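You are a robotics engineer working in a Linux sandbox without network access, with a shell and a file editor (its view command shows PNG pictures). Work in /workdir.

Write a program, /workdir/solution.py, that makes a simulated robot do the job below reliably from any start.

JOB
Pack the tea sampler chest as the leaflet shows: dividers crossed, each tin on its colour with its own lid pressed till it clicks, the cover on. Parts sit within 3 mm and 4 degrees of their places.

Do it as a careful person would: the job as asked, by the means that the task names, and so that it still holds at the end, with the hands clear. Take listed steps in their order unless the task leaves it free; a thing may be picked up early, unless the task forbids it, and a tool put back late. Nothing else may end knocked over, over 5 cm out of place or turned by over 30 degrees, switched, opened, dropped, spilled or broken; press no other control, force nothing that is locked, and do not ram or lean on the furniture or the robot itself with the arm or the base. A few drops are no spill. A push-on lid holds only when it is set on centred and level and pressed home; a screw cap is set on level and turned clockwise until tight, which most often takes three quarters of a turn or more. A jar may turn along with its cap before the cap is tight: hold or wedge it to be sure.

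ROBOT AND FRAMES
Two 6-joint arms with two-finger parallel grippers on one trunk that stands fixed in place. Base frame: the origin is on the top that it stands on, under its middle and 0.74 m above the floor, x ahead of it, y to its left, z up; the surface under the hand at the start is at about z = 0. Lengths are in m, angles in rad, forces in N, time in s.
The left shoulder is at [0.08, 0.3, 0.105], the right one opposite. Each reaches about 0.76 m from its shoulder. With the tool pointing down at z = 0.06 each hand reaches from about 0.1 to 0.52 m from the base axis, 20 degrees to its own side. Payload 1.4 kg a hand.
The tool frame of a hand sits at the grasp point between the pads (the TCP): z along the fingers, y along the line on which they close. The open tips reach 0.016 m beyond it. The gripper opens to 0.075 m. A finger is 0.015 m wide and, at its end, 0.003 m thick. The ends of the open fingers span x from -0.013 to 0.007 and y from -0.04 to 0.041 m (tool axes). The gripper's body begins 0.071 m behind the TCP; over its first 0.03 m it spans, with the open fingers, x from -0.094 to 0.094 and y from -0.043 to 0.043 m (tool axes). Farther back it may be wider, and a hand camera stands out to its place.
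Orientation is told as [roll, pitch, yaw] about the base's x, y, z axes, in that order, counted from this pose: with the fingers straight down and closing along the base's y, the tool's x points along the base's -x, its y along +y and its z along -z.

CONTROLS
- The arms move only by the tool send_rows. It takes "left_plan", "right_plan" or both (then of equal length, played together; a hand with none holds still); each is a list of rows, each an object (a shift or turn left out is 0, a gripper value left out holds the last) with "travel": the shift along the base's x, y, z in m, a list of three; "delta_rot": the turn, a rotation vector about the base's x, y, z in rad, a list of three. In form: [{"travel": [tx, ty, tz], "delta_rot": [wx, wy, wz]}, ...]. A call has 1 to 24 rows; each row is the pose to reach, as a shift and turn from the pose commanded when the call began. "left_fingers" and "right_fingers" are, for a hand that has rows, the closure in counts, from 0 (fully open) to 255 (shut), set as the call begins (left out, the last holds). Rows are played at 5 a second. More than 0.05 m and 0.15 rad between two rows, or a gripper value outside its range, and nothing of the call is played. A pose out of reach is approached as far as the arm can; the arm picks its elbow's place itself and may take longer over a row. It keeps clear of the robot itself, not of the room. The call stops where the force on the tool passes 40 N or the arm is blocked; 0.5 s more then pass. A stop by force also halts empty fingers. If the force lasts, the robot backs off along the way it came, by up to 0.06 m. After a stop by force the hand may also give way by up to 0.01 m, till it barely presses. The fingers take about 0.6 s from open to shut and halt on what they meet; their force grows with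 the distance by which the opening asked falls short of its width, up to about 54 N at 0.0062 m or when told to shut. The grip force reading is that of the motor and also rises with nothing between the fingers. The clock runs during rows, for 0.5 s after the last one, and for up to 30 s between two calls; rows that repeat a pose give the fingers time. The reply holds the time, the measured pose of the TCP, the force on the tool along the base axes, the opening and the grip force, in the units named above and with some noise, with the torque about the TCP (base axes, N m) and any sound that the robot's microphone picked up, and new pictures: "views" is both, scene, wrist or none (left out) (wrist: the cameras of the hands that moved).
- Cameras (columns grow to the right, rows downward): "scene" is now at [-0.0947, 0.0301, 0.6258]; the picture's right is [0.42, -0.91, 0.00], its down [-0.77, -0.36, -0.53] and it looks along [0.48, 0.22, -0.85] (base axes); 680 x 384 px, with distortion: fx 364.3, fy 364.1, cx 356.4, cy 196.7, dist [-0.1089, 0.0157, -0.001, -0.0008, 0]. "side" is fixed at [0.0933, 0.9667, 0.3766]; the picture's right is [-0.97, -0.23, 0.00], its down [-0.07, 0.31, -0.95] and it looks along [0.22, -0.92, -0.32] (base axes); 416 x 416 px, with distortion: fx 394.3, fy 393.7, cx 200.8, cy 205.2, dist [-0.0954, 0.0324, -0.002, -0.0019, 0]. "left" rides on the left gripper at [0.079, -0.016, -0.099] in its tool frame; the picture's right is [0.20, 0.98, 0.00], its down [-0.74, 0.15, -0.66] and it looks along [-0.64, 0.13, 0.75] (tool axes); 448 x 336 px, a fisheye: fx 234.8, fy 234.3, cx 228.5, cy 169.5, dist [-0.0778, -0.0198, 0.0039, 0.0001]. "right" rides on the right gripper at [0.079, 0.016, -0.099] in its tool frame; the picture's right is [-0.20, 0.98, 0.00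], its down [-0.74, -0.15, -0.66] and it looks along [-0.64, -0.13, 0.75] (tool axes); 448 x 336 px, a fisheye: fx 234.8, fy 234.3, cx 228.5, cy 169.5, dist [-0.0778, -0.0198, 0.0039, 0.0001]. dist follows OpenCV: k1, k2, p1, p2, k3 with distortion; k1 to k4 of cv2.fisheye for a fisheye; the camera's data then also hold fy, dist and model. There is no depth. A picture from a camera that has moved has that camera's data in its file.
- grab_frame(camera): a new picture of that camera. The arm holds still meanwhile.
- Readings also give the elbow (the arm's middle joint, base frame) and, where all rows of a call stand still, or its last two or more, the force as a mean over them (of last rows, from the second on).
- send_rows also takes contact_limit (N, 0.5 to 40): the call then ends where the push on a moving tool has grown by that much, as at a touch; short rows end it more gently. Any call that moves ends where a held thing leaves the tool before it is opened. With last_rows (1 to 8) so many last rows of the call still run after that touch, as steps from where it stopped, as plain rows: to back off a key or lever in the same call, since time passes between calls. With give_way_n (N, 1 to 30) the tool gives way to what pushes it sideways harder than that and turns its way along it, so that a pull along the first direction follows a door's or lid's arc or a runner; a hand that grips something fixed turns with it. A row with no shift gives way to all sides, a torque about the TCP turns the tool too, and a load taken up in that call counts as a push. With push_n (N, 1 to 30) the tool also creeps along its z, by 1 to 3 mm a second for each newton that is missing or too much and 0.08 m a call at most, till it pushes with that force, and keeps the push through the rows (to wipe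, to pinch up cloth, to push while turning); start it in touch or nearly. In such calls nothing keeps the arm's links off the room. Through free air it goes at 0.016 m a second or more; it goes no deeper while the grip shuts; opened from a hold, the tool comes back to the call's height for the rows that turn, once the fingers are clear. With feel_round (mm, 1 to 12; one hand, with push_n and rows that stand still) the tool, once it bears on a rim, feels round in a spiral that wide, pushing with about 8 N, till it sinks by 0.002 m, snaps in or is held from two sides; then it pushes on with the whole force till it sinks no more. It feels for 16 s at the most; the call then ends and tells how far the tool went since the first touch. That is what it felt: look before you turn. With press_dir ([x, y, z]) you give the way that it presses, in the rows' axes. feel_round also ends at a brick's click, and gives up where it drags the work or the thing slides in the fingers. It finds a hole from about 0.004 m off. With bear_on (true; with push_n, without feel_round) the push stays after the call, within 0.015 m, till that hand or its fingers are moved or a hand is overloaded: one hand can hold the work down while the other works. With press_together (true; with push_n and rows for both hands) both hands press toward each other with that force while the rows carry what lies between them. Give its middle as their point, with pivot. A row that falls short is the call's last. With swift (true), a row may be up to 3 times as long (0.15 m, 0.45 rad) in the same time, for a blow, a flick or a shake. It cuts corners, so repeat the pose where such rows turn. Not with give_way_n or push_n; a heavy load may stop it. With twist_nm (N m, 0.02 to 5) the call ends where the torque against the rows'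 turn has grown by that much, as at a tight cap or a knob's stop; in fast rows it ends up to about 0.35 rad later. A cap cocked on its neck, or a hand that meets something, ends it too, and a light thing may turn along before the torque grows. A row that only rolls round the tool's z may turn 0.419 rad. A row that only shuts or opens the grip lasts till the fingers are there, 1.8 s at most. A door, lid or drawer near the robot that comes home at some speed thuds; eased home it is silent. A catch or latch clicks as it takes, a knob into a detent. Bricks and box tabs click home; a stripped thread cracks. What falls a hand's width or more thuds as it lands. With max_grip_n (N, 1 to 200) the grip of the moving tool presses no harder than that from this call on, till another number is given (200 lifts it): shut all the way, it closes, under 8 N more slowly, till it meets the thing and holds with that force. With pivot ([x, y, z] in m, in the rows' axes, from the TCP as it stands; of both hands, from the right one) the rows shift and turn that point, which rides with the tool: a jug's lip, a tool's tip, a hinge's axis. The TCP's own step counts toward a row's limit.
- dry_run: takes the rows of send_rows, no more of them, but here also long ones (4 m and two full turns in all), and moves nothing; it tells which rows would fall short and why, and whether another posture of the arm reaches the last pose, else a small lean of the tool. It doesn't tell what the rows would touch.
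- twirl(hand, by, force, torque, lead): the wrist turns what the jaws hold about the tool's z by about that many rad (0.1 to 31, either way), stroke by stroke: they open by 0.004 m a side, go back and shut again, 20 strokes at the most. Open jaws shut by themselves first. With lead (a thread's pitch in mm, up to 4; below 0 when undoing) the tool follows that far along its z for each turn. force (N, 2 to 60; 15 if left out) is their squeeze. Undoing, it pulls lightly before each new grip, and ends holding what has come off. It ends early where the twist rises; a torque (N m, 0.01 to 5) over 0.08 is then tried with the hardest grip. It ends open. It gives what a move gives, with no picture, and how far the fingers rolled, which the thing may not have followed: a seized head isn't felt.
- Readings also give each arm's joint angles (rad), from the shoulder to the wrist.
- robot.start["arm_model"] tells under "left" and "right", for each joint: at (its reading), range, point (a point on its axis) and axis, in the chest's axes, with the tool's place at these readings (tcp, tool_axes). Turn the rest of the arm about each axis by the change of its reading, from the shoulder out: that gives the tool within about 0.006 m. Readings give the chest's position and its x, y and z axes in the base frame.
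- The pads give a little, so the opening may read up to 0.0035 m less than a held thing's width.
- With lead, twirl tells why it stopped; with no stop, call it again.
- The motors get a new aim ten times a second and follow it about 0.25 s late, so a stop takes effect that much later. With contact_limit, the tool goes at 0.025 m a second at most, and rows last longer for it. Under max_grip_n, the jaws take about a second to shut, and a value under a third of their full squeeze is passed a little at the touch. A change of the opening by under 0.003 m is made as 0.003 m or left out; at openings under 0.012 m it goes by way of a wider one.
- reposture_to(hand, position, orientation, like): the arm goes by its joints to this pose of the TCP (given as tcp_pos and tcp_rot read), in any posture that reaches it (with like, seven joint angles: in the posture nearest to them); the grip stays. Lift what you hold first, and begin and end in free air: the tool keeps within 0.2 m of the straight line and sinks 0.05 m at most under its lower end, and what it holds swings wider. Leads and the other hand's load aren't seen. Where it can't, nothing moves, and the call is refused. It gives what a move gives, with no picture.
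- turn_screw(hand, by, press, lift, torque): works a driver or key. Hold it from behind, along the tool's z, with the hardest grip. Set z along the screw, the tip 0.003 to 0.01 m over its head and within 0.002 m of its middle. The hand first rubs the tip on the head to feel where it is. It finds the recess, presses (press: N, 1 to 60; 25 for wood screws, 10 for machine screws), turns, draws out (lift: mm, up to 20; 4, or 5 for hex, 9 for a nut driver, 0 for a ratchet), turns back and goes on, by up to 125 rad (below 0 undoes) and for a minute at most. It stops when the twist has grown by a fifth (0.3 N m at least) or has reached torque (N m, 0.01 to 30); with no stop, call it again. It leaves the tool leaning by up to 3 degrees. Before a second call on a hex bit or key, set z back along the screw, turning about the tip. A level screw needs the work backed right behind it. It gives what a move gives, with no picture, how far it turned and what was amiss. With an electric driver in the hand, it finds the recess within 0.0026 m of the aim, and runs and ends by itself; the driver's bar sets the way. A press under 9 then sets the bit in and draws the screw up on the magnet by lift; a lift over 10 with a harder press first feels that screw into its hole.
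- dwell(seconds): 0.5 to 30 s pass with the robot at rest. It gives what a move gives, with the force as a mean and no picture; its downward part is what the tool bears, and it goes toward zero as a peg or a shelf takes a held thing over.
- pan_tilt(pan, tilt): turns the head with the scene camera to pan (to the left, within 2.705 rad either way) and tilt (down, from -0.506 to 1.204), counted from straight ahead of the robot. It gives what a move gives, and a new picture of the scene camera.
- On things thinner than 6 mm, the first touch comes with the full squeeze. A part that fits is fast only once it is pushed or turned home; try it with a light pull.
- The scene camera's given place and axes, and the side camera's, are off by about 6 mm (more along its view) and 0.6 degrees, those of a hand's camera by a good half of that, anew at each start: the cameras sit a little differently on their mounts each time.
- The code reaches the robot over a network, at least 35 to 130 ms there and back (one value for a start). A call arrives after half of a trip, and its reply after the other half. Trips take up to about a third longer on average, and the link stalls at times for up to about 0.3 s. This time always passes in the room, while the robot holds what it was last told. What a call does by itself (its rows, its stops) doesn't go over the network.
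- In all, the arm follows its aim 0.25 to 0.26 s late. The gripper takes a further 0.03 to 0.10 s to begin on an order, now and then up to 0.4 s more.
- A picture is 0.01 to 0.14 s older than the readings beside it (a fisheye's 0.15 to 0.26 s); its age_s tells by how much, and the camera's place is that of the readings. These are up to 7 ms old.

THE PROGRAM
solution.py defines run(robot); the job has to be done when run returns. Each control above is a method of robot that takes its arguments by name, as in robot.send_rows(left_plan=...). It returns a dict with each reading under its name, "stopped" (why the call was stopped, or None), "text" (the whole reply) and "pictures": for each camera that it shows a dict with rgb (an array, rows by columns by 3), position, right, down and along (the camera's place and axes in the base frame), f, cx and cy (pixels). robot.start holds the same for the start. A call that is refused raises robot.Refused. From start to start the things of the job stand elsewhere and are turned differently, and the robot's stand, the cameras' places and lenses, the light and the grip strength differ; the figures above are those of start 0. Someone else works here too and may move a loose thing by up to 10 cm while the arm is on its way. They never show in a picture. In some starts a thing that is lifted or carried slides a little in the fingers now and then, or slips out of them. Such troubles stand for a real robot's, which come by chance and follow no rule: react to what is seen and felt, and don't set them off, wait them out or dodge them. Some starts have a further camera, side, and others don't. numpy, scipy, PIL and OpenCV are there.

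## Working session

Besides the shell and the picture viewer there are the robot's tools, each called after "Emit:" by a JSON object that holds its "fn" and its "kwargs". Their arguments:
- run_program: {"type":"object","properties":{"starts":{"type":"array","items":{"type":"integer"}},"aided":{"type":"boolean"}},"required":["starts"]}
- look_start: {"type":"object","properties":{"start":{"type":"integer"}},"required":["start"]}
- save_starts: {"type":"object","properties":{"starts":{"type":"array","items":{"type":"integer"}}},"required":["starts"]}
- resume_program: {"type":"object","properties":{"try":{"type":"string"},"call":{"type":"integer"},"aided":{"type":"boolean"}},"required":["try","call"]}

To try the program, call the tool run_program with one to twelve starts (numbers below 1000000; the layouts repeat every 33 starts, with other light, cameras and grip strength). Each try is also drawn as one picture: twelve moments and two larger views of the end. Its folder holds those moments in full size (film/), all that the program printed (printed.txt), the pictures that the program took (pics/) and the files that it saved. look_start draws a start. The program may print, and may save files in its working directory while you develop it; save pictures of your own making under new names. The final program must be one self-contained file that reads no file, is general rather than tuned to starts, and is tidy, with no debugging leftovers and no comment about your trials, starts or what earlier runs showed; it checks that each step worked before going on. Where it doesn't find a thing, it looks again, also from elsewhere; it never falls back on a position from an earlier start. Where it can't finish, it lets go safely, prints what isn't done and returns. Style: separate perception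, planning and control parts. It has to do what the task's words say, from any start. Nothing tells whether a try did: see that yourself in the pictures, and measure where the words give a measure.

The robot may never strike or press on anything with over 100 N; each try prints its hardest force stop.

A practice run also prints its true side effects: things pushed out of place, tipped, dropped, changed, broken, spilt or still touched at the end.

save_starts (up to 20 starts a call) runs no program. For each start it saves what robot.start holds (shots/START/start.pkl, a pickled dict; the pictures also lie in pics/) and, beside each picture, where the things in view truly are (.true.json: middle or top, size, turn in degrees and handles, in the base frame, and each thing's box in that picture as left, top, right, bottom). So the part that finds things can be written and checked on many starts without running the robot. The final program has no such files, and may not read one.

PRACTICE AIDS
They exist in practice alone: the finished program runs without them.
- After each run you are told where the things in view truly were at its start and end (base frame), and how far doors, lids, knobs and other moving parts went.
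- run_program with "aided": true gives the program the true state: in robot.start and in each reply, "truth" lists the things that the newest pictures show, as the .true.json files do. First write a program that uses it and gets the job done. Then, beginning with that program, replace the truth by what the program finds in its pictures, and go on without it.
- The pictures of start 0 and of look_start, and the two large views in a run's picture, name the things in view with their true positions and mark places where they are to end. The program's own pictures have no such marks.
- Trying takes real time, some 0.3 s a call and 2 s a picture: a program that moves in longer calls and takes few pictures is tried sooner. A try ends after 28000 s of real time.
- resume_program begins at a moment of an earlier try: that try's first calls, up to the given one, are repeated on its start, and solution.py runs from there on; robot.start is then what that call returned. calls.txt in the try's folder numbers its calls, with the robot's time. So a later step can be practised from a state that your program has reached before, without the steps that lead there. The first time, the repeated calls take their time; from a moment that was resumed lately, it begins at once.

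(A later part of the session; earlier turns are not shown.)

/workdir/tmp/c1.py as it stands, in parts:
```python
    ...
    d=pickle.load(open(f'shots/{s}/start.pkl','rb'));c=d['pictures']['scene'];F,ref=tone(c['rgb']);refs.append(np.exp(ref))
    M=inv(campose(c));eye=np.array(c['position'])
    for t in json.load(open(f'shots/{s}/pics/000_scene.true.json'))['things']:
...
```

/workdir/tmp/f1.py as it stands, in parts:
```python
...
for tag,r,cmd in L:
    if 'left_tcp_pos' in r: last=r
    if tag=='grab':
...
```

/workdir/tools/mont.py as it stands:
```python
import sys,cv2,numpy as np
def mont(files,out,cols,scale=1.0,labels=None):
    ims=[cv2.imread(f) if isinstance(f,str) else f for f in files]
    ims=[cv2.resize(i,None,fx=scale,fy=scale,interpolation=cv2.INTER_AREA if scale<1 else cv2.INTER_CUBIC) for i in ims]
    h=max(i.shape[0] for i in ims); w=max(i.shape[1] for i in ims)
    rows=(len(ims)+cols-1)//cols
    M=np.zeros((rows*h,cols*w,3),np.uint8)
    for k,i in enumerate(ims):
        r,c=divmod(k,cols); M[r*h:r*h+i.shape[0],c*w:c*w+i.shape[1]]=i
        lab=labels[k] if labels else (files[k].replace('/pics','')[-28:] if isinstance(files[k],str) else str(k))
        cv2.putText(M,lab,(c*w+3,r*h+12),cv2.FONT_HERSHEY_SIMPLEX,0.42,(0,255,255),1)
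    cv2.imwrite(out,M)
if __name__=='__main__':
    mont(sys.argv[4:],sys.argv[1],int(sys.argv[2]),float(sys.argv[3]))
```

```bash
mkdir -p /workdir/src; cd /workdir; cat > src/a_geometry.py <<'E'
"""Packs the tea sampler chest: dividers, tins, lids and cover, in the leaflet's order.

The file has five parts: geometry, the models of the robot and the things, perception,
planning and control.  Lengths are in metres, angles in radians, poses are 4 x 4 matrices.
"""
import itertools
from dataclasses import dataclass, field

import cv2
import numpy as np
from scipy.ndimage import gaussian_filter1d, maximum_filter1d, uniform_filter1d
from scipy.optimize import least_squares
from scipy.spatial import ConvexHull
from scipy.spatial.transform import Rotation

# ======================================================================================
# Geometry
# ======================================================================================

MM = 1e-3
DEG = np.pi / 180


def rigid(rotation=None, position=(0, 0, 0)):
    pose = np.eye(4)
    if rotation is not None:
        pose[:3, :3] = rotation
    pose[:3, 3] = position
    return pose


def shift(x=0.0, y=0.0, z=0.0):
    return rigid(None, (x, y, z))


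def turn(axis, angle):
    """A pure turn about the x (0), y (1) or z (2) axis."""
    pose = np.eye(4)
    i, j = (axis + 1) % 3, (axis + 2) % 3
    pose[i, i] = pose[j, j] = np.cos(angle)
    pose[j, i] = np.sin(angle)
    pose[i, j] = -pose[j, i]
    return pose


def upright(x, y, z=0.0, yaw=0.0):
    return shift(x, y, z) @ turn(2, yaw)


def inverse(pose):
    return rigid(pose[:3, :3].T, -pose[:3, :3].T @ pose[:3, 3])


def carry(pose, points):
    return np.asarray(points) @ pose[:3, :3].T + pose[:3, 3]


def rotvec(rotation):
    return Rotation.from_matrix(rotation[:3, :3]).as_rotvec()


def from_twist(twist):
    return rigid(Rotation.from_rotvec(twist[3:]).as_matrix(), twist[:3])


def to_twist(pose):
    return np.r_[pose[:3, 3], rotvec(pose)]


def difference(goal, pose):
    """Shift and turn, along the parent's axes, that bring pose to goal."""
    return np.r_[goal[:3, 3] - pose[:3, 3], rotvec(goal[:3, :3] @ pose[:3, :3].T)]


def displaced(pose, step):
    """The pose after a shift and a turn along the parent's axes."""
    return rigid(Rotation.from_rotvec(step[3:]).as_matrix() @ pose[:3, :3], pose[:3, 3] + step[:3])


def yaw_of(pose):
    return np.arctan2(pose[1, 0], pose[0, 0])


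def lean_of(pose):
    return np.arccos(np.clip(pose[2, 2], -1, 1))


def wrap(angle, period=2 * np.pi):
    return (angle + period / 2) % period - period / 2


def norm(vectors):
    return np.linalg.norm(vectors, axis=-1)


def unit(vectors):
    return vectors / (norm(vectors)[..., None] + 1e-12)


class Hull:
    """A convex solid, given by its corners."""

    def __init__(self, corners, material, edged=True):
        self.corners = np.array(corners, float)
        self.material = self.top = material
        self.planes = np.unique(ConvexHull(self.corners).equations.round(7), axis=0)
        self.samples = self._edge_samples() if edged else None

    def _edge_samples(self):
        on_face = np.abs(self.corners @ self.planes[:, :3].T + self.planes[:, 3]) < 1e-6
        rows = []
        for i, j in itertools.combinations(range(len(self.corners)), 2):
            faces = np.flatnonzero(on_face[i] & on_face[j])
            if len(faces) >= 2:
                a, b = self.corners[i], self.corners[j]
                count = max(1, int(norm(b - a) / (2.5 * MM)))
                rows += [np.r_[a + (b - a) * (k + 0.5) / count, unit(b - a), faces[:2]]
                         for k in range(count)]
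        return np.array(rows)

    def edges(self, eye):
        """Points and tangents on the edges that face the eye."""
        if self.samples is None:
            return np.zeros((0, 3)), np.zeros((0, 3))
        facing = self.planes[:, :3] @ eye + self.planes[:, 3] > 0
        front = facing[self.samples[:, 6:].astype(int)].any(1)
        return self.samples[front, :3], self.samples[front, 3:6]

    def hit(self, eye, rays):
        """Distance along each ray (inf for a miss) and the surface normal there."""
        rate = rays @ self.planes[:, :3].T
        rate[np.abs(rate) < 1e-9] = 1e-9
        reach = -(self.planes[:, :3] @ eye + self.planes[:, 3]) / rate
        entering = np.where(rate < 0, reach, -np.inf)
        face = entering.argmax(1)
        near = entering[np.arange(len(rays)), face]
        far = np.where(rate > 0, reach, np.inf).min(1)
        return np.where((near < far) & (near > 0), near, np.inf), self.planes[face, :3]

    def gap(self, points):
        """Signed distance of points from the solid (a lower bound near corners)."""
        return (points @ self.planes[:, :3].T + self.planes[:, 3]).max(1)


def box(x, y, z, material, edged=True):
    """A box from three (low, high) spans in millimetres."""
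    return Hull(np.array(list(itertools.product(x, y, z))) * MM, material, edged)


class Drum:
    """An upright cylinder; the sizes are given in millimetres."""

    def __init__(self, radius, z, material, top=None, at=(0, 0), edged=True):
        self.radius, self.low, self.high = radius * MM, z[0] * MM, z[1] * MM
        self.centre = np.array(at) * MM
        self.material, self.top, self.edged = material, top or material, edged
        self.corners = np.array([[*(self.centre + self.radius * np.array(side)), height]
                                 for side in itertools.product((-1, 1), repeat=2)
                                 for height in (self.low, self.high)])

    def edges(self, eye):
        if not self.edged:
            return np.zeros((0, 3)), np.zeros((0, 3))
        angles = np.linspace(0, 2 * np.pi, max(24, int(self.radius * 2800)), endpoint=False)
        radial = np.c_[np.cos(angles), np.sin(angles), 0 * angles]
        ring = radial * self.radius + [*self.centre, 0]
        tangents = np.c_[-radial[:, 1], radial[:, 0], 0 * angles]
        points, directions = [ring + [0, 0, self.high]], [tangents]
        towards = eye[:2] - self.centre
        if self.high - self.low > MM and norm(towards) > self.radius:
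            front = radial[:, :2] @ towards > self.radius
            points.append(ring[front] + [0, 0, self.low])
            directions.append(tangents[front])
            heights = np.arange(self.low + 1.5 * MM, self.high - MM, 2.5 * MM)
            for side in (-1, 1):
                angle = np.arctan2(towards[1], towards[0]) + side * np.arccos(self.radius / norm(towards))
                foot = self.centre + self.radius * np.array([np.cos(angle), np.sin(angle)])
                points.append(np.c_[np.tile(foot, (len(heights), 1)), heights])
                directions.append(np.tile([0.0, 0.0, 1.0], (len(heights), 1)))
        return np.vstack(points), np.vstack(directions)

    def hit(self, eye, rays):
        offset = eye[:2] - self.centre
        a = (rays[:, :2] ** 2).sum(1) + 1e-12
        b = rays[:, :2] @ offset
        disc = b * b - a * (offset @ offset - self.radius ** 2)
        root = np.sqrt(np.maximum(disc, 0))
        rise = np.where(np.abs(rays[:, 2]) < 1e-9, 1e-9, rays[:, 2])
        caps = np.sort(np.c_[(self.low - eye[2]) / rise, (self.high - eye[2]) / rise], 1)
        wall = (-b - root) / a
        near, far = np.maximum(wall, caps[:, 0]), np.minimum((-b + root) / a, caps[:, 1])
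        radial = np.c_[(offset + rays[:, :2] * wall[:, None]) / self.radius, 0 * a]
        normals = np.where((wall > caps[:, 0])[:, None], radial, np.c_[0 * a, 0 * a, -np.sign(rise)])
        return np.where((disc > 0) & (near < far) & (near > 0), near, np.inf), normals

    def gap(self, points):
        side = norm(points[:, :2] - self.centre) - self.radius
        cap = np.maximum(self.low - points[:, 2], points[:, 2] - self.high)
        return np.where((side > 0) & (cap > 0), np.hypot(side, cap), np.maximum(side, cap))


class Body:
    """Solids that move together; its pose is counted from its parent, or from the base."""

    def __init__(self, name, solids=(), pose=None, parent=None):
        self.name, self.solids, self.parent = name, list(solids), parent
        self.pose = np.eye(4) if pose is None else pose
        corners = np.vstack([solid.corners for solid in solids]) if solids else np.zeros((1, 3))
        self.middle = (corners.min(0) + corners.max(0)) / 2
        self.size = norm(corners - self.middle).max()

    def world(self):
        return self.pose if self.parent is None else self.parent.world() @ self.pose

    def rides_on(self, other):
        return self is other or (self.parent is not None and self.parent.rides_on(other))

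    def attach(self, parent):
        """Changes the parent and keeps the place."""
        world = self.world()
        self.parent = parent
        self.pose = world if parent is None else inverse(parent.world()) @ world

    def gap(self, points):
        local = carry(inverse(self.world()), points)
        gaps = norm(local - self.middle) - self.size
        near = gaps < 0.04
        if near.any():
            gaps[near] = np.min([solid.gap(local[near]) for solid in self.solids], axis=0)
        return gaps


E
cat > src/b_models.py <<'E'
# ======================================================================================
# Models: the arms, the hands and the things
# ======================================================================================

SIDES = {"left": 1, "right": -1}
TOOL_DOWN = rigid(np.diag([-1.0, 1.0, -1.0]))
OPEN_WIDTH = 0.075


class Kinematics:
    """One arm. Its angles are: swing, shoulder, elbow, wrist pitch, wrist roll, tool turn;
    all are zero with the upper arm upright, the forearm ahead and the tool down."""

    UPPER, FORE, DROP = 0.264, np.array([0.245, 0.0, 0.06]), 0.074
    SHOULDER, TOOL = np.array([0.02, 0.0, 0.105]), np.array([0.044, 0.0, 0.1663])
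    AXES = (2, 1, 1, 1, 0, 2)
    LOW = np.array([-2.5, -1.536, -1.536, -3.107, -1.536, -2.059])
    HIGH = np.array([2.5, 2.059, 1.483, -0.035, 1.536, 2.059])

    def __init__(self, side):
        self.base = np.array([0.06, 0.3 * SIDES[side], 0.0])
        self.links = [rigid(None, step) for step in (
            self.base, self.SHOULDER, (0, 0, self.UPPER), self.FORE, (0, 0, -self.DROP), (0, 0, 0))]
        self.flange = TOOL_DOWN @ rigid(None, self.TOOL)

    def frames(self, angles):
        """The frames after each joint, then the tool's."""
        frames, pose = [], np.eye(4)
        for link, axis, angle in zip(self.links, self.AXES, angles):
            pose = pose @ link @ turn(axis, angle)
            frames.append(pose)
        return frames + [pose @ self.flange]

    def forward(self, angles):
        return self.frames(angles)[-1]

    def jacobian(self, angles):
        """Shift and turn of the tool, along the base's axes, for each joint."""
        frames = self.frames(angles)
        axes = np.array([frame[:3, axis] for frame, axis in zip(frames, self.AXES)])
        levers = frames[-1][:3, 3] - np.array([frame[:3, 3] for frame in frames[:-1]])
        return np.c_[np.cross(axes, levers), axes].T

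    def solve(self, pose):
        """The angles for a tool pose, or None where the arm is too short."""
        wrist = pose[:3, 3] - pose[:3, :3] @ self.TOOL - self.base
        swing = np.arctan2(wrist[1], wrist[0])
        back = turn(2, -swing)[:3, :3]
        hand = back @ pose[:3, :3] @ TOOL_DOWN[:3, :3]
        pitch = np.arctan2(hand[0, 2], hand[2, 2])
        roll = -np.arcsin(np.clip(hand[1, 2], -1, 1))
        spin = np.arctan2(hand[1, 0], hand[1, 1])
        x, _, z = back @ wrist + self.DROP * np.array([np.sin(pitch), 0, np.cos(pitch)]) - self.SHOULDER
        span, fore = np.hypot(x, z), norm(self.FORE)
        if not 0.05 < span < self.UPPER + fore - 0.002:
            return None
        shoulder = np.arctan2(x, z) - np.arccos((span ** 2 + self.UPPER ** 2 - fore ** 2) / (2 * span * self.UPPER))
        forearm = np.arctan2(self.FORE[2], self.FORE[0]) - np.arctan2(
            z - self.UPPER * np.cos(shoulder), x - self.UPPER * np.sin(shoulder))
        return np.array([swing, shoulder, forearm - shoulder, pitch - forearm, roll, spin])

    def room(self, angles):
        """How far the tightest joint is from its end."""
        if angles is None:
            return -1.0
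        return min((angles - self.LOW).min(), (self.HIGH - angles).min())


# A finger in the tool's frame, in millimetres: z, back x, front x, inner y, outer y.
FINGER = np.array([[15.7, 0.0, 6.0, 0.2, 2.9],
                   [-6.0, -19.5, 8.0, 0.7, 5.2],
                   [-54.0, -62.0, 8.0, 2.5, 24.5],
                   [-71.0, -70.0, 8.0, 3.0, 24.5]])


def finger_solids(sign):
    def corners(row):
        z, back, front, inner, outer = row
        return [(x, sign * y, z) for x in (back, front) for y in (inner, outer)]
    return [Hull(np.array(corners(a) + corners(b)) * MM, "finger") for a, b in zip(FINGER, FINGER[1:])]


def palm_solids():
    return [box((-90, 12), (-62, 62), (-110, -66), "hidden", edged=False)]


COLOURS = ("red", "yellow", "green", "blue")
FLOOR, LEDGE, RIM = 8 * MM, 26 * MM, 41.7 * MM
SPOTS = {"red": (-32.75, 30.75), "yellow": (32.75, 30.75), "green": (-32.75, -30.75), "blue": (32.75, -30.75)}
DIVIDER_LENGTH = {"dark": 134 * MM, "pale": 126 * MM}
DIVIDER_HEIGHT = 33 * MM
TIN_HEIGHT, LID_HEIGHT = 58 * MM, 15 * MM


def frame_solids(inner, outer, z, material):
    """Four walls round a rectangle, from its inner and outer half sizes."""
    (a, b), (c, d) = inner, outer
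    return [box((-c, c), (b, d), z, material), box((-c, c), (-d, -b), z, material),
            box((a, c), (-b, b), z, material), box((-c, -a), (-b, b), z, material)]


def chest_solids():
    return (frame_solids((64, 60), (72, 68), (8, 41.7), "wood")
            + frame_solids((72, 68), (77.8, 73.8), (0, 26), "wood")
            + [box((-72, 72), (-68, 68), (0, 8), "floor", edged=False)]
            + [Drum(21, (8, 8.3), colour, at=SPOTS[colour]) for colour in COLOURS])


def cover_solids():
    return (frame_solids((73.5, 69.5), (77.5, 73.5), (0, 49), "wood")
            + [box((-73.5, 73.5), (-69.5, 69.5), (46, 48.5), "glass", edged=False),
               box((-77.5, 77.5), (-8, 8), (48.5, 51), "wood"), box((-8, 8), (-73.5, 73.5), (48.5, 51), "wood"),
               Drum(5, (51, 57), "brass", edged=False), Drum(10, (57, 69), "brass")])


def tin_solids(colour):
    return [Drum(27, (0, 43), colour + " label", top="steel"), Drum(25.5, (43, 58), "steel", edged=False),
            Drum(24.3, (57.9, 58.05), "tea")]


def lid_solids(colour):
    return [Drum(27.3, (0, 14.7), colour)]


def divider_solids(shade):
    half = DIVIDER_LENGTH[shade] / MM / 2
    return [box((-half, half), (-1.5, 1.5), (0, 33), shade)]


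def block_solids():
    lugs = [box((x - 8, x + 8), (y + side * 2, y + side * 7), (8, 20), "block")
            for x in (-42, 42) for y in (-26, 26) for side in (-1, 1)]
    return [box((-55, 55), (-36, 36), (0, 8), "block")] + lugs


def leaflet_solids():
    """A board that leans back on a wedge; it faces its own -y."""
    corners = [(x, y, z) for x in (-210, 210) for y, z in ((-96, 0), (60, 0), (96, 265))]
    return [Hull(np.array(corners) * MM, "paper")]


E
cat > src/c_vision.py <<'E'
# ======================================================================================
# Perception: pictures, colours and the fitting of models to edges
# ======================================================================================

# Log colours against the table top: red over green, blue over green, brightness; then how
# widely the hue and the brightness stray.
MATERIALS = {
    "table": (0.0, 0.0, -0.1, 0.05, 0.35), "hidden": (0.0, 0.0, -1.0, 0.3, 1.0),
    "finger": (0.02, 0.02, -0.95, 0.06, 0.4), "paper": (0.04, -0.04, 0.25, 0.06, 0.3),
    "red": (0.95, -0.11, -0.7, 0.07, 0.4), "yellow": (0.26, -1.18, -0.4, 0.07, 0.4),
    "green": (-0.52, -0.46, -0.7, 0.08, 0.4), "blue": (-0.44, 0.47, -0.6, 0.08, 0.4),
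    "red label": (0.85, -0.1, -0.8, 0.08, 0.5), "yellow label": (0.26, -1.05, -0.65, 0.08, 0.5),
    "green label": (-0.45, -0.4, -0.85, 0.09, 0.5), "blue label": (-0.4, 0.43, -0.75, 0.09, 0.5),
    "wood": (0.41, -0.31, -0.85, 0.06, 0.5), "floor": (0.43, -0.36, -0.85, 0.06, 0.45),
    "block": (0.28, -0.36, -0.6, 0.06, 0.4), "pale": (0.2, -0.37, -0.3, 0.06, 0.4),
    "dark": (0.28, -0.2, -1.25, 0.08, 0.4), "brass": (0.29, -1.05, -0.8, 0.1, 0.6),
    "glass": (0.0, 0.01, -0.4, 0.08, 0.35), "steel": (0.03, -0.04, -0.2, 0.1, 0.5),
    "tea": (0.12, -0.04, -1.05, 0.07, 0.35),
}
MATERIAL_INDEX = {name: index for index, name in enumerate(MATERIALS)}
MATERIAL_TABLE = np.array(list(MATERIALS.values()), np.float32)
TABLE, HIDDEN = MATERIAL_INDEX["table"], MATERIAL_INDEX["hidden"]


def likeness(tones, material):
    """How well log colours suit a material (an index, or one per colour), from 0 to 1."""
    u, v, light, hue_spread, light_spread = np.moveaxis(MATERIAL_TABLE[material], -1, 0)
    strength = np.hypot(u, v)
    cos, sin = np.cos(np.arctan2(v, u)), np.sin(np.arctan2(v, u))
    along = (tones[..., 0] * cos + tones[..., 1] * sin - strength) / (hue_spread + 0.27 * strength)
    across = (tones[..., 1] * cos - tones[..., 0] * sin) / (hue_spread + 0.04 * strength)
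    misfit = along ** 2 + across ** 2 + ((tones[..., 2] - light) / light_spread) ** 2
    return (1 + misfit / 8) ** -4


class Picture:
    """One camera picture with its lens, its stated pose and its white balance."""

    def __init__(self, shot):
        self.rgb = np.asarray(shot["rgb"], np.float32)
        self.focal = np.array([shot["f"], shot.get("fy", shot["f"])])
        self.centre = np.array([shot["cx"], shot["cy"]])
        self.dist = np.r_[shot.get("dist", []), np.zeros(5)][:5]
        self.fisheye = shot.get("model") == "fisheye"
        axes = np.array([shot["right"], shot["down"], shot["along"]], float).T
        self.pose = rigid(Rotation.from_matrix(axes).as_matrix(), shot["position"])
        logs = np.log(self.rgb[::3, ::3].reshape(-1, 3) + 6)
        logs = logs[logs.mean(1) > np.percentile(logs.mean(1), 35)]
        casts = logs - logs.mean(1, keepdims=True)
        cast = np.zeros(3)
        for width in (0.15, 0.08, 0.05):
            grey = np.abs(casts - cast).max(1) < width
            cast = np.median(casts[grey], 0) if grey.any() else cast
        self.white = (cast + np.percentile(logs[grey].mean(1) if grey.any() else logs, 35)).astype(np.float32)

    def tones(self, rgb):
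        logs = np.log(np.maximum(rgb, 0) + 6) - self.white
        return np.stack([logs[..., 0] - logs[..., 1], logs[..., 2] - logs[..., 1], logs.mean(-1)], -1)

    def project(self, points):
        """Pixels of points that are given in the camera's frame."""
        k = self.dist
        if self.fisheye:
            radius = norm(points[..., :2]) + 1e-12
            angle = np.minimum(np.arctan2(radius, points[..., 2]), 1.6)
            square = angle ** 2
            scale = angle * (1 + square * (k[0] + square * (k[1] + square * (k[2] + square * k[3])))) / radius
            return points[..., :2] * scale[..., None] * self.focal + self.centre
        flat = points[..., :2] / np.maximum(points[..., 2:], 1e-3)
        x, y, square = flat[..., 0], flat[..., 1], np.minimum((flat ** 2).sum(-1), 2.5)
        skew = np.stack([2 * k[2] * x * y + k[3] * (square + 2 * x * x),
                         2 * k[3] * x * y + k[2] * (square + 2 * y * y)], -1) * (square < 2.5)[..., None]
        scale = 1 + square * (k[0] + square * (k[1] + square * k[4]))
        return (flat * scale[..., None] + skew) * self.focal + self.centre

    def shows(self, pixels, border=3):
        height, width = self.rgb.shape[:2]
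        inside = ((pixels > border) & (pixels < [width - 1 - border, height - 1 - border])).all(-1)
        if self.fisheye:
            inside &= norm(pixels - self.centre) < 0.95 * self.focal[0] - border
        return inside

    def sample(self, pixels, image=None):
        pixels = pixels.astype(np.float32)
        return cv2.remap(self.rgb if image is None else image, pixels[..., 0], pixels[..., 1],
                         cv2.INTER_LINEAR, borderMode=cv2.BORDER_REPLICATE)


def cast_rays(bodies, camera, rays):
    """For rays in the camera's frame: the distance, material, body, solid and upward part of
    the normal of the first thing that each meets."""
    count = len(rays)
    depth, material = np.full(count, np.inf), np.full(count, TABLE)
    owner, part, facing_up = np.full(count, -1), np.full(count, -1), np.ones(count)
    for index, body in enumerate(bodies):
        world = body.world()
        view = inverse(world) @ camera
        eye, local = view[:3, 3], rays @ view[:3, :3].T
        offset = body.middle - eye
        near = np.flatnonzero(offset @ offset - np.maximum(local @ offset, 0) ** 2 < body.size ** 2)
        for number, solid in enumerate(body.solids if len(near) else ()):
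            reach, normals = solid.hit(eye, local[near])
            first = reach < depth[near]
            chosen, normals = near[first], normals[first]
            depth[chosen], owner[chosen], part[chosen] = reach[first], index, number
            material[chosen] = np.where(normals[:, 2] > 0.9, MATERIAL_INDEX[solid.top], MATERIAL_INDEX[solid.material])
            facing_up[chosen] = normals @ world[2, :3]
    return depth, material, owner, part, facing_up


class Outline:
    """The model edges that a camera should see, with the materials on both their sides."""

    SIDE_STEP = 1.6

    def __init__(self, picture, camera, bodies, wanted):
        self.picture, pose = picture, camera.world()
        rows = []
        for index, body in enumerate(bodies):
            view = inverse(pose) @ body.world()
            eye = inverse(view)[:3, 3]
            for number, solid in enumerate(body.solids if body in wanted else ()):
                points, tangents = solid.edges(eye)
                rows.append(np.c_[carry(view, points), tangents @ view[:3, :3].T,
                                  np.full(len(points), index), np.full(len(points), number)])
        rows = np.vstack(rows)
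        across = np.cross(unit(rows[:, :3]), rows[:, 3:6])
        keep = picture.shows(picture.project(rows[:, :3]), 4) & (rows[:, 2] > 0.01) & (norm(across) > 0.25)
        points, across, owner, part = rows[keep, :3], unit(across[keep]), *rows[keep, 6:].T.astype(int)
        rays, distance = unit(points), norm(points)
        step = across * self.SIDE_STEP / picture.focal[0]
        cast = cast_rays(bodies, pose, unit(np.vstack([rays - step, rays + step, rays])))
        depth, material, met, met_part, facing_up = (np.reshape(values, (3, -1)) for values in cast)
        own = (met[:2] == owner) & (met_part[:2] == part)
        covered = (depth[:2] < distance - 4 * MM) & (met[:2] != owner)
        contrast = norm((MATERIAL_TABLE[material[0], :3] - MATERIAL_TABLE[material[1], :3]) * [1, 1, 0.5])
        self.brighter = np.where(contrast < 0.15, np.round(facing_up[1] - facing_up[0]), 0)
        crease = (self.brighter != 0) & own.all(0) & (material[0] == MATERIAL_INDEX["wood"])
        keep = ((depth[2] > distance - 1.2 * MM) & own.any(0) & ~covered.any(0)
                & (material[:2] != HIDDEN).all(0) & ((contrast >= 0.15) | crease))
        self.points, self.owner, self.material = points[keep], owner[keep], material[:2, keep]
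        self.brighter, self.bodies = self.brighter[keep], bodies
        self.pixels = picture.project(self.points)
        slopes = np.stack([picture.project(self.points + 1e-5 * axis) - self.pixels for axis in np.eye(3)], -1) / 1e-5
        along = unit(np.einsum("nij,nj->ni", slopes, np.cross(across[keep], rays[keep])))
        self.normals = np.c_[along[:, 1], -along[:, 0]]
        self.normals *= np.sign(np.einsum("ni,nij,nj->n", self.normals, slopes, across[keep]))[:, None]
        self.pull = np.einsum("ni,nij->nj", self.normals, slopes)

    def jacobian(self, camera, freedoms):
        """How many pixels each edge point moves along its normal for each freedom."""
        columns = []
        for node, spread in freedoms.items():
            frame = inverse(camera.world()) @ node.world()
            moves = np.array([float(body.rides_on(node)) - camera.rides_on(node) for body in self.bodies])
            lever = np.cross(self.points - frame[:3, 3], self.pull)
            twist = np.c_[self.pull @ frame[:3, :3], lever @ frame[:3, :3]]
            columns.append(moves[self.owner, None] * twist @ spread)
        return np.hstack(columns)

    def search(self, reach):
        """Offsets along the normals, and how much each looks like the expected edge."""
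        offsets = np.arange(-reach - 3, reach + 3.01, 0.5)
        line = self.pixels[:, None] + self.normals[:, None] * offsets[:, None]
        along = np.c_[-self.normals[:, 1], self.normals[:, 0]][:, None]
        profile = np.mean([self.picture.sample(line + k * along) for k in (-1, 0, 1)], axis=0)
        slope = norm(gaussian_filter1d(profile, 1.2, axis=1, order=1))
        smooth = self.picture.tones(uniform_filter1d(profile, 3, axis=1))
        sides = smooth[:, 2:-10], smooth[:, 10:-2]
        own = [likeness(sides[k], self.material[k][:, None]) for k in (0, 1)]
        swapped = [likeness(sides[k], self.material[1 - k][:, None]) for k in (0, 1)]
        for k in (0, 1):
            unknown = (self.material[k] == TABLE)[:, None]
            own[k] = np.where(unknown, np.maximum(own[k], 0.3 * (1 - swapped[k] / (own[1 - k] + 1e-6))), own[k])
        fit = np.sqrt(own[0] * own[1])
        told = own[0] * own[1] / (own[0] * own[1] + own[0] * swapped[1] + swapped[0] * own[1] + 1e-9)
        shading = np.clip((sides[1][..., 2] - sides[0][..., 2]) * self.brighter[:, None] / 0.3, 0, 1)
        change = norm(sides[1] - sides[0])
        match = np.sqrt(fit) * np.where(self.brighter[:, None] != 0, 0.7 * shading, np.clip(2.5 * told - 0.7, 0, 1))
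        left, middle, right = slope[:, 5:-7], slope[:, 6:-6], slope[:, 7:-5]
        peak = (middle >= left) & (middle > right) & self.picture.shows(line[:, 6:-6])
        fine = 0.25 * (right - left) / np.maximum(2 * middle - left - right, 1e-6)
        score = peak * match * np.clip(change / 0.25, 0, 1) * middle / maximum_filter1d(middle, 7, axis=1).clip(1e-6)
        return offsets[6:-6] + peak * fine, score


@dataclass
class Fit:
    """The outcome of a fit: edge points expected and found for each body, and the remaining
    uncertainty of each freed node (a covariance along its own axes)."""
    expected: dict = field(default_factory=dict)
    found: dict = field(default_factory=dict)
    covariance: dict = field(default_factory=dict)
    strain: float = 0.0

    def share(self, body):
        return self.found.get(body, 0) / max(self.expected.get(body, 0), 1)

    def confirms(self, body, share=0.55, points=30):
        return self.found.get(body, 0) >= points and self.share(body) >= share


def loose(x=0.0, y=0.0, z=0.0, roll=0.0, pitch=0.0, yaw=0.0):
    """The freedom of a node: standard deviations in millimetres and degrees along its axes."""
    spread = np.r_[np.array([x, y, z]) * MM, np.array([roll, pitch, yaw]) * DEG]
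    return np.diag(spread)[:, spread > 0]


def best_guess(slopes, score, state):
    """A coarse search, over the freedoms' likely values, for the best match of all edges."""
    generator = np.random.default_rng(0)
    chosen = generator.permutation(len(score))[:350]
    slopes, score = slopes[chosen], score[chosen]
    size, middle = slopes.shape[1], score.shape[1] // 2
    mean, spread = -state, 1.3 * np.eye(size)
    for blur in (7, 5, 4, 3, 2.5, 2):
        soft = gaussian_filter1d(maximum_filter1d(score, 3, axis=1), blur, axis=1, mode="constant") * blur
        soft = np.pad(np.minimum(soft, 1.2), ((0, 0), (1, 1)))
        steps = mean + generator.standard_normal((700, size)) @ spread.T
        steps[0], steps[1] = 0, mean
        index = np.clip(np.rint(2 * steps @ slopes.T).astype(int) + middle + 1, 0, soft.shape[1] - 1)
        merit = soft[np.arange(len(soft)), index].mean(1) - 0.004 * ((steps + state) ** 2).sum(1)
        elite = steps[np.argsort(-merit)[:40]]
        mean = elite[:15].mean(0)
        spread = np.linalg.cholesky(np.atleast_2d(np.cov(elite.T)) + 1e-5 * np.eye(size))
    return mean


def fit_edges(picture, camera, bodies, freedoms, wanted=None, reaches=(16, 5, 3), noise=1.0):
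    """Moves the freed nodes until the edges of the wanted bodies lie on the picture's."""
    wanted = bodies if wanted is None else wanted
    origins = {node: node.pose for node in freedoms}
    ends = np.cumsum([0] + [spread.shape[1] for spread in freedoms.values()])
    state, fit = np.zeros(ends[-1]), Fit()
    for reach in reaches:
        outline = Outline(picture, camera, bodies, wanted)
        if len(outline.points) < 8:
            return Fit()
        slopes = outline.jacobian(camera, freedoms)
        offsets, score = outline.search(reach)
        step = best_guess(slopes, score, state) if reach > 6 else np.zeros(len(state))
        rows = np.arange(len(score))
        for width in (2.5, 2.0, 1.5, 1.2, 1.0) if reach > 3 else (1.5, 1.0, 0.8, 0.7, 0.7):
            misses = offsets - (slopes @ step)[:, None]
            merit = score / (1 + (misses / width) ** 2) ** 2
            best = merit.argmax(1)
            weight, miss = merit[rows, best] / noise ** 2, misses[rows, best]
            information = slopes.T @ (slopes * weight[:, None]) + np.eye(len(state))
            step = step + np.linalg.solve(information, slopes.T @ (weight * miss) - state - step)
        state = state + step
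        covariance = np.linalg.inv(information)
        for (node, spread), a, b in zip(freedoms.items(), ends, ends[1:]):
            node.pose = origins[node] @ from_twist(spread @ state[a:b])
            fit.covariance[node] = spread @ covariance[a:b, a:b] @ spread.T
    matched = (score[rows, best] > 0.15) & (np.abs(miss) < 1.0)
    for index, body in enumerate(bodies):
        fit.expected[body] = int((outline.owner == index).sum())
        fit.found[body] = int(matched[outline.owner == index].sum())
    fit.strain = float(np.abs(state).max())
    fit.debug = (outline, matched, miss, weight)  # DEV
    return fit


E
cat > tools/build.py <<'E'
import glob,sys,re
def source(dev=True):
    s=''.join(open(f).read() for f in sorted(glob.glob('/workdir/src/[a-y]_*.py')))
    if not dev: s=''.join(l for l in s.splitlines(True) if '# DEV' not in l)
    return s.rstrip()+'\n'
if __name__=='__main__':
    mode=sys.argv[1] if len(sys.argv)>1 else 'lib'
    open('/workdir/tools/sol.py','w').write(source())
    if mode=='final': open('/workdir/solution.py','w').write(source(False))
    elif mode!='lib': open('/workdir/solution.py','w').write(source()+''.join('\n\n'+open(f).read() for f in sys.argv[1:]))
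E
cat > tools/dv.py <<'E'
import sys,os,pickle,json,glob,time
sys.path.insert(0,'/workdir/tools')
import build; open('/workdir/tools/sol.py','w').write(build.source())
from sol import *
from mont import mont
np.set_printoptions(precision=2,suppress=True,linewidth=170)
def loadshot(f):
    c=json.load(open(f[:-4]+'.json'));c['rgb']=cv2.imread(f)[:,:,::-1].copy();return c
def readpose(r,h): return rigid(Rotation.from_euler('xyz',r[h+'_tcp_rot']).as_matrix(),r[h+'_tcp_pos'])@TOOL_DOWN
def tw(v): return np.r_[v[:3]/MM,v[3:]/DEG]
def draw(pic,fits,s=3,box=None,gamma=.7,label=None):
    if not isinstance(fits,(list,tuple)): fits=[fits]
    fits=[f.debug if hasattr(f,'debug') else f for f in fits if hasattr(f,'debug') or isinstance(f,tuple)]
    im=pic.rgb[:,:,::-1].astype('uint8');H,W=im.shape[:2]
    if box=='auto' and fits:
        U=np.vstack([f[0].pixels for f in fits]);box=[max(0,int(U[:,0].min())-8),max(0,int(U[:,1].min())-8),min(W,int(U[:,0].max())+9),min(H,int(U[:,1].max())+9)]
    x0,y0,x1,y1=box if box and box!='auto' else (0,0,W,H)
    z=(255*(cv2.resize(im[y0:y1,x0:x1],None,fx=s,fy=s,interpolation=cv2.INTER_CUBIC)/255.)**gamma).astype('uint8')
    for o,m,miss,w in fits:
        for p,k in zip(o.pixels,m):
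            cv2.circle(z,(int(((p[0]-x0+.5)*s-.5)*16),int(((p[1]-y0+.5)*s-.5)*16)),13,(0,255,0) if k else (255,0,255),-1,cv2.LINE_AA,4)
    return cv2.rotate(z,cv2.ROTATE_180) if pic.fisheye else z
def mount0(h):
    s=SIDES[h];R=np.array([[.2035*s,.9791,0],[0,0,0],[-.643,.1336*s,.7541]]);R[1]=np.cross(R[2],R[0])
    return rigid(Rotation.from_matrix(R.T).as_matrix(),[.0793,-.016*s,-.0993])
def handbodies(tool,w):
    return [Body('f+',finger_solids(1),shift(0,w/2),tool),Body('f-',finger_solids(-1),shift(0,-w/2),tool),Body('palm',palm_solids(),None,tool)]
E
cat > tmp/t1.py <<'E'
import sys; sys.path.insert(0,'tools')
from dv import *
ims=[];off={'left':[],'right':[]}
for s in range(33):
    d=pickle.load(open(f'shots/{s}/start.pkl','rb'))
    for h in SIDES:
        pic=Picture(d['pictures'][h]);tool=Body('tool',(),readpose(d,h));seat=Body('seat',(),shift(*mount0(h)[:3,3]),tool);cam=Body('cam',(),rigid(mount0(h)[:3,:3]),seat)
        B=handbodies(tool,d[h+'_width']);t=time.time()
        f=fit_edges(pic,cam,B,{seat:loose(3,3,3,.35,.35,.35)})
        o=tw(to_twist(seat.pose)-np.r_[mount0(h)[:3,3],0,0,0]);off[h].append(o)
        if s<3: print(s,h,o,[(f.found[b],f.expected[b]) for b in B],time.time()-t)
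        if s in(2,3): ims.append(draw(pic,f,3,'auto'))
for h in off: print(h,np.mean(off[h],0),np.std(off[h],0))
mont(ims,'tmp/m.png',2)
E
python3 tmp/t1.py
```

```text
0 left [ 4.67 -5.72 -6.04 -0.17 -0.05  0.13] [(46, 60), (47, 63), (0, 0)] 0.020296096801757812
0 right [-3.84  2.25  0.04 -0.    0.07 -0.1 ] [(47, 64), (44, 62), (0, 0)] 0.018903255462646484
1 left [-3.26  3.62 -2.29 -0.17 -0.01 -0.01] [(46, 60), (45, 61), (0, 0)] 0.019245147705078125
1 right [ 1.08  2.37 -0.95  0.1   0.06 -0.07] [(50, 64), (46, 62), (0, 0)] 0.020923376083374023
2 left [ 7.01 -1.9  -8.6  -0.   -0.01 -0.06] [(44, 61), (45, 63), (0, 0)] 0.01883220672607422
2 right [ 0.11  1.26  0.84  0.08  0.11 -0.06] [(50, 65), (45, 62), (0, 0)] 0.01999974250793457
left [ 2.02 -0.5  -2.86 -0.11  0.    0.02] [2.98 2.47 3.46 0.12 0.07 0.07]
right [ 1.47  0.87 -2.67  0.01  0.03 -0.  ] [2.73 2.   3.   0.12 0.06 0.08]
```

View /workdir/tmp/m.png

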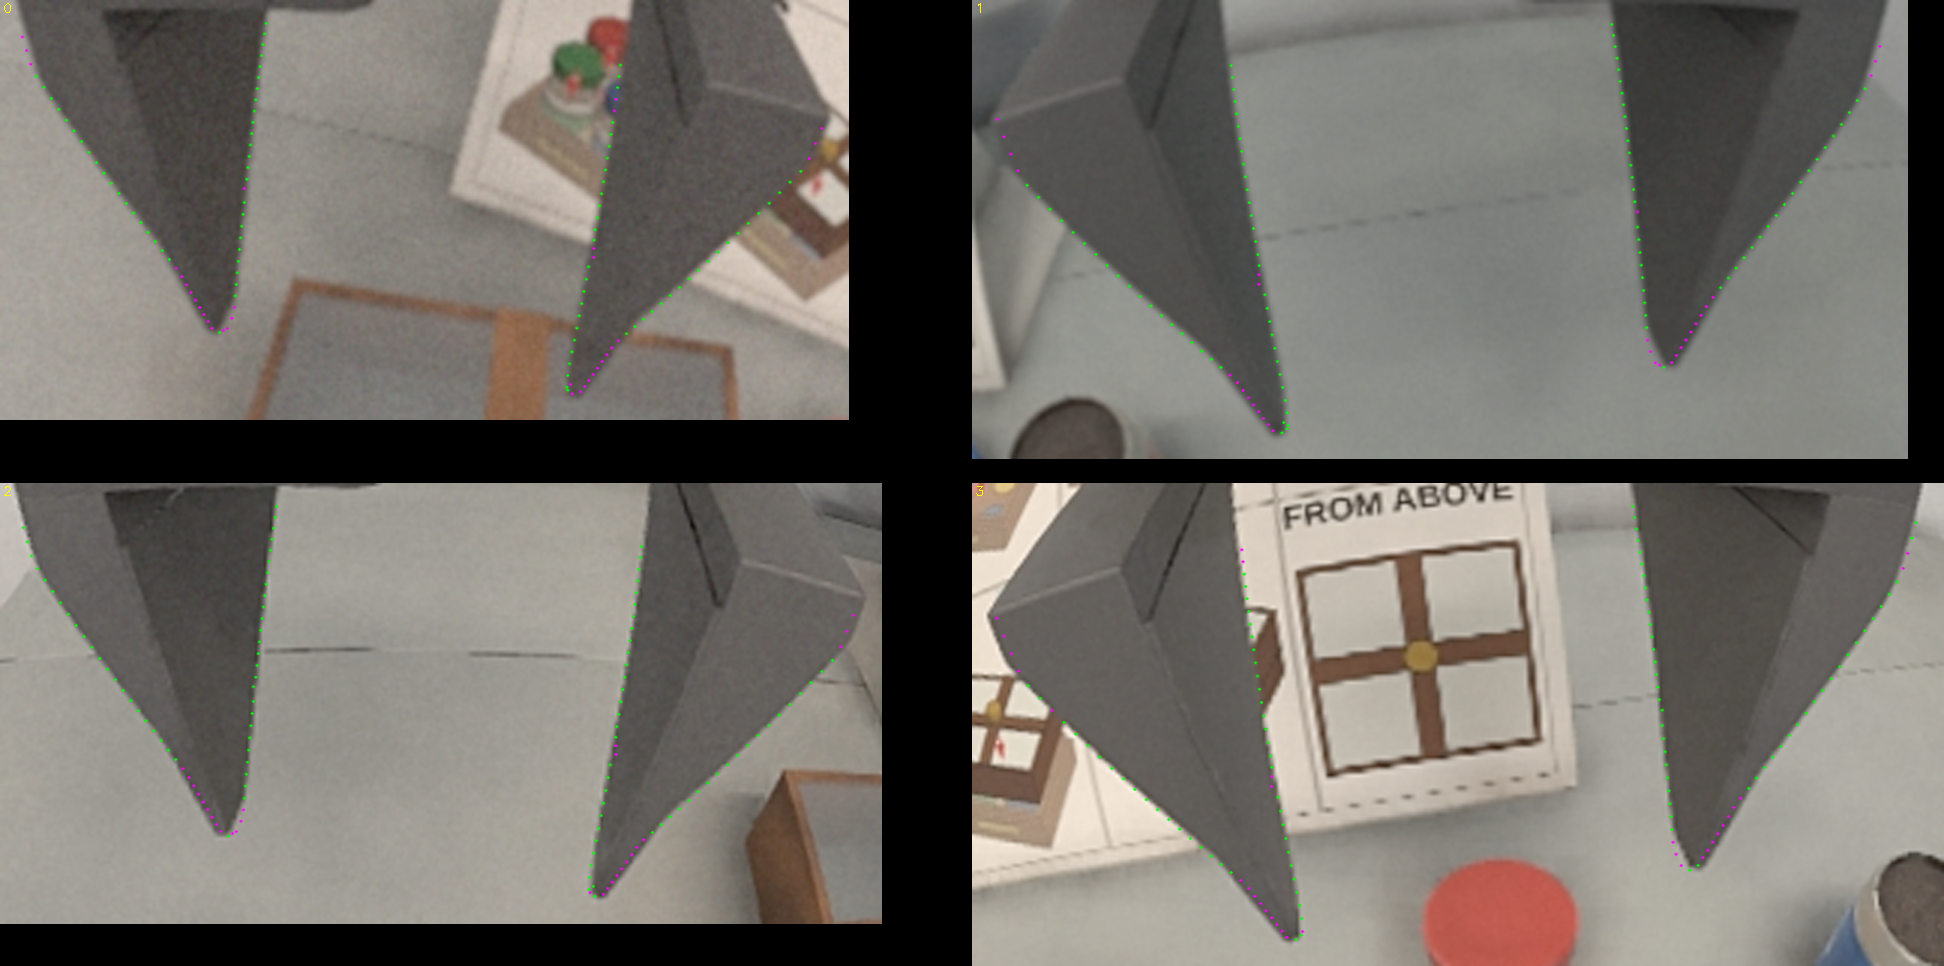

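```bash
cd /workdir; cat > tools/geom.py <<'E'
from dv import *
from scipy.spatial import cKDTree
def rawedges(pic,cam,body):
    view=inverse(cam.world())@body.world();eye=inverse(view)[:3,3];P=[];D=[];K=[]
    for k,s in enumerate(body.solids):
        p,d=s.edges(eye);P.append(p);D.append(d);K.append(np.full(len(p),k))
    return carry(view,np.vstack(P)),np.vstack(D)@view[:3,:3].T
def geomfit(groups,makers,theta,sig,iters=5,reaches=(5,3)):
    """groups: list of (views, freedoms); views: list of (pic,cam,bodies,wanted); makers: body.name -> f(theta)"""
    theta=np.array(theta,float);t0=theta.copy();sig=np.array(sig,float)*np.ones(len(theta))
    for it in range(iters):
        H=np.diag(1/sig**2);g=(t0-theta)/sig**2;allr=[];post=[]
        S={n:m(theta) for n,m in makers.items()};SP=[{n:m(theta+.05*np.eye(len(theta))[j]) for n,m in makers.items()} for j in range(len(theta))]
        for G in groups:
            views,free=G[:2]
            if len(G)==2: G.append({'o':{n:n.pose for n in free},'z':np.zeros(sum(s.shape[1] for s in free.values()))})
            st=G[2];A=[];B=[];r=[];w=[]
            for pic,cam,bodies,wanted in views:
                for b in bodies:
                    if b.name in S: b.solids=S[b.name]
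                o=Outline(pic,cam,bodies,wanted)
                if len(o.points)<8: continue
                off,sc=o.search(3);wd=2 if it<2 else 1 if it<4 else .6
                me=sc/(1+(off/wd)**2)**2;be=me.argmax(1);i=np.arange(len(be))
                Jg=np.zeros((len(be),len(theta)))
                for bi,b in enumerate(bodies):
                    m=o.owner==bi
                    if b.name not in S or not m.any(): continue
                    for j in range(len(theta)):
                        b.solids=SP[j][b.name];P,D=rawedges(pic,cam,b)
                        d,nn=cKDTree(P).query(o.points[m],k=3)
                        e=P[nn]-o.points[m][:,None];e-=D[nn]*(e*D[nn]).sum(-1,keepdims=True)
                        k=(norm(e)+.05*d+abs((D[nn]*unit(o.pull[m])[:,None]).sum(-1))*2e-3).argmin(1);e=e[np.arange(len(k)),k]
                        Jg[m,j]=np.where(norm(e)<.25e-3,(e*o.pull[m]).sum(1)/.05,0)
                    b.solids=S[b.name]
                A.append(o.jacobian(cam,free));B.append(Jg);r.append(off[i,be]);w.append(me[i,be]*4)
            if not A: continue
            A,B,r,w=np.vstack(A),np.vstack(B),np.concatenate(r),np.concatenate(w);allr.append(r[w>.4])
            Haa=A.T@(A*w[:,None])+np.eye(A.shape[1]);Hab=A.T@(B*w[:,None]);ga=A.T@(w*r)-st['z']
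            H+=B.T@(B*w[:,None])-Hab.T@np.linalg.solve(Haa,Hab);g+=B.T@(w*r)-Hab.T@np.linalg.solve(Haa,ga);post.append((free,st,Haa,Hab,ga))
        d=np.linalg.solve(H,g);theta=theta+d
        for free,st,Haa,Hab,ga in post:
            st['z']=st['z']+np.linalg.solve(Haa,ga-Hab@d);a=0
            for n,s in free.items(): n.pose=st['o'][n]@from_twist(s@st['z'][a:a+s.shape[1]]);a+=s.shape[1]
        r=np.concatenate(allr);print(it,len(r),'mad %.3f'%np.median(abs(r)),theta)
    print('sd',np.sqrt(np.diag(np.linalg.inv(H))))
    return theta
def logshots(f):
    out=[];last=None
    for tag,r,cmd in pickle.load(open(f,'rb')):
        if 'left_tcp_pos' in r: last=r;lc=cmd
        if tag=='grab': h=list(r['pictures'])[0];out.append((h,r['pictures'][h],last,lc))
    return out
def rig(h,pose):
    tool=Body('tool',(),pose);seat=Body('seat',(),shift(*mount0(h)[:3,3]),tool);cam=Body('cam',(),rigid(mount0(h)[:3,:3]),seat);return tool,seat,cam
E
cat > tmp/t2.py <<'E'
import sys; sys.path.insert(0,'tools')
from geom import *
import sol
groups=[];seats=[]
def add(h,lst):
    tool,seat,cam=rig(h,np.eye(4));views=[]
    for shot,w in lst:
        B=handbodies(tool,w);views.append((Picture(shot),cam,B,B))
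    o=seat.pose;fit_edges(views[0][0],cam,views[0][2],{seat:loose(3,3,3,.35,.35,.35)})
    free={seat:loose(3,3,3,.35,.35,.35)};z=np.linalg.solve(free[seat],to_twist(inverse(o)@seat.pose))
    groups.append([views,free,{'o':{seat:o},'z':z}]);seats.append((h,seat))
for s in range(33):
    d=pickle.load(open(f'shots/{s}/start.pkl','rb'))
    for h in SIDES: add(h,[(d['pictures'][h],d[h+'_width'])])
S=logshots('runs/006_start16/log.pkl')
for k in range(3):
  add('right',[(s[1],w) for s,w in zip(S[:4],.075*(1-np.array([0,64,128,192])/255))])
  add('left',[(s[1],w) for s,w in zip(S[-6:-2],.075*(1-np.array([0,64,128,192])/255))])
def rows(t): return np.array([[t[0],t[1],t[2],t[3],t[4]],[t[5],t[6],t[7],t[8],t[9]],[t[10],t[11],t[12],t[13],t[14]],[-71,-70,t[12],3,t[15]]])
def mk(sg):
    def f(t): sol.FINGER=rows(t);return sol.finger_solids(sg)
    return f
t=geomfit(groups,{'f+':mk(1),'f-':mk(-1)},[15.7,2,6,.2,2.9,-4,-18,7.5,.7,4.5,-54,-62,7,2.5,24.5,24.5],[.3,3,1,.3,.7,3,3,1,.7,1.5,3,4,2,1.5,2,2],8)
print(rows(t))
for hh in SIDES:
    o=np.array([tw(to_twist(s.pose)-np.r_[mount0(h)[:3,3],0,0,0]) for h,s in seats[:66] if h==hh]);print(hh,o.mean(0),o.std(0))
print([tw(to_twist(s.pose)-np.r_[mount0(h)[:3,3],0,0,0]) for h,s in seats[-2:]+seats[32:34]])
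E
python3 tmp/t2.py
```

```text
0 10238 mad 0.706 [ 15.81  -1.57   6.09   0.02   3.65  -1.99 -18.94   6.46   0.09   4.61 -50.5  -64.71   5.56   3.76  24.78  24.26]
1 11228 mad 0.298 [ 15.35  -3.36   6.73  -0.07   3.31  -1.94 -18.47   5.88  -0.1    5.43 -49.91 -66.1    5.24   4.08  25.15  24.48]
2 10711 mad 0.254 [ 15.34  -3.74   7.07  -0.05   3.29  -1.63 -18.33   5.75  -0.06   5.56 -49.22 -65.85   5.69   4.08  24.57  24.26]
3 10395 mad 0.214 [ 15.35  -3.9    7.12  -0.03   3.29  -1.49 -18.31   5.51  -0.02   5.73 -48.93 -65.62   6.04   4.07  24.14  23.96]
4 9365 mad 0.172 [ 15.4   -3.92   7.17   0.     3.33  -1.19 -18.3    5.46   0.04   5.66 -48.72 -65.     6.47   3.95  23.65  23.57]
5 9396 mad 0.156 [ 15.43  -3.98   7.13   0.03   3.39  -0.93 -18.26   5.4    0.09   5.55 -48.65 -64.53   6.74   3.85  23.33  23.33]
6 9386 mad 0.148 [ 15.46  -4.02   7.08   0.06   3.44  -0.68 -18.16   5.39   0.12   5.42 -48.61 -64.22   6.88   3.78  23.16  23.23]
7 9375 mad 0.144 [ 15.49  -4.04   7.04   0.07   3.49  -0.4  -18.01   5.42   0.13   5.24 -48.6  -64.     6.95   3.73  23.07  23.18]
sd [0.23 0.34 0.32 0.04 0.06 0.26 0.34 0.32 0.03 0.09 0.27 0.4  0.33 0.05 0.1  0.13]
[[ 15.49  -4.04   7.04   0.07   3.49]
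 [ -0.4  -18.01   5.42   0.13   5.24]
 [-48.6  -64.     6.95   3.73  23.07]
 [-71.   -70.     6.95   3.    23.18]]
left [ 0.4  -0.83  0.21 -0.2   0.01 -0.08] [3.11 2.54 3.71 0.19 0.16 0.14]
right [ 0.13  0.63  0.41 -0.01 -0.07 -0.11] [2.8  1.99 3.22 0.15 0.14 0.18]
[array([-1.61,  0.71,  1.39,  0.19, -0.09, -0.46]), array([ 1.14,  0.72, -3.78, -0.42,  0.23, -0.1 ]), array([ 1.25,  0.9 , -3.63, -0.36,  0.12, -0.07]), array([-1.74,  0.78,  1.67,  0.18, -0.19, -0.39])]
```

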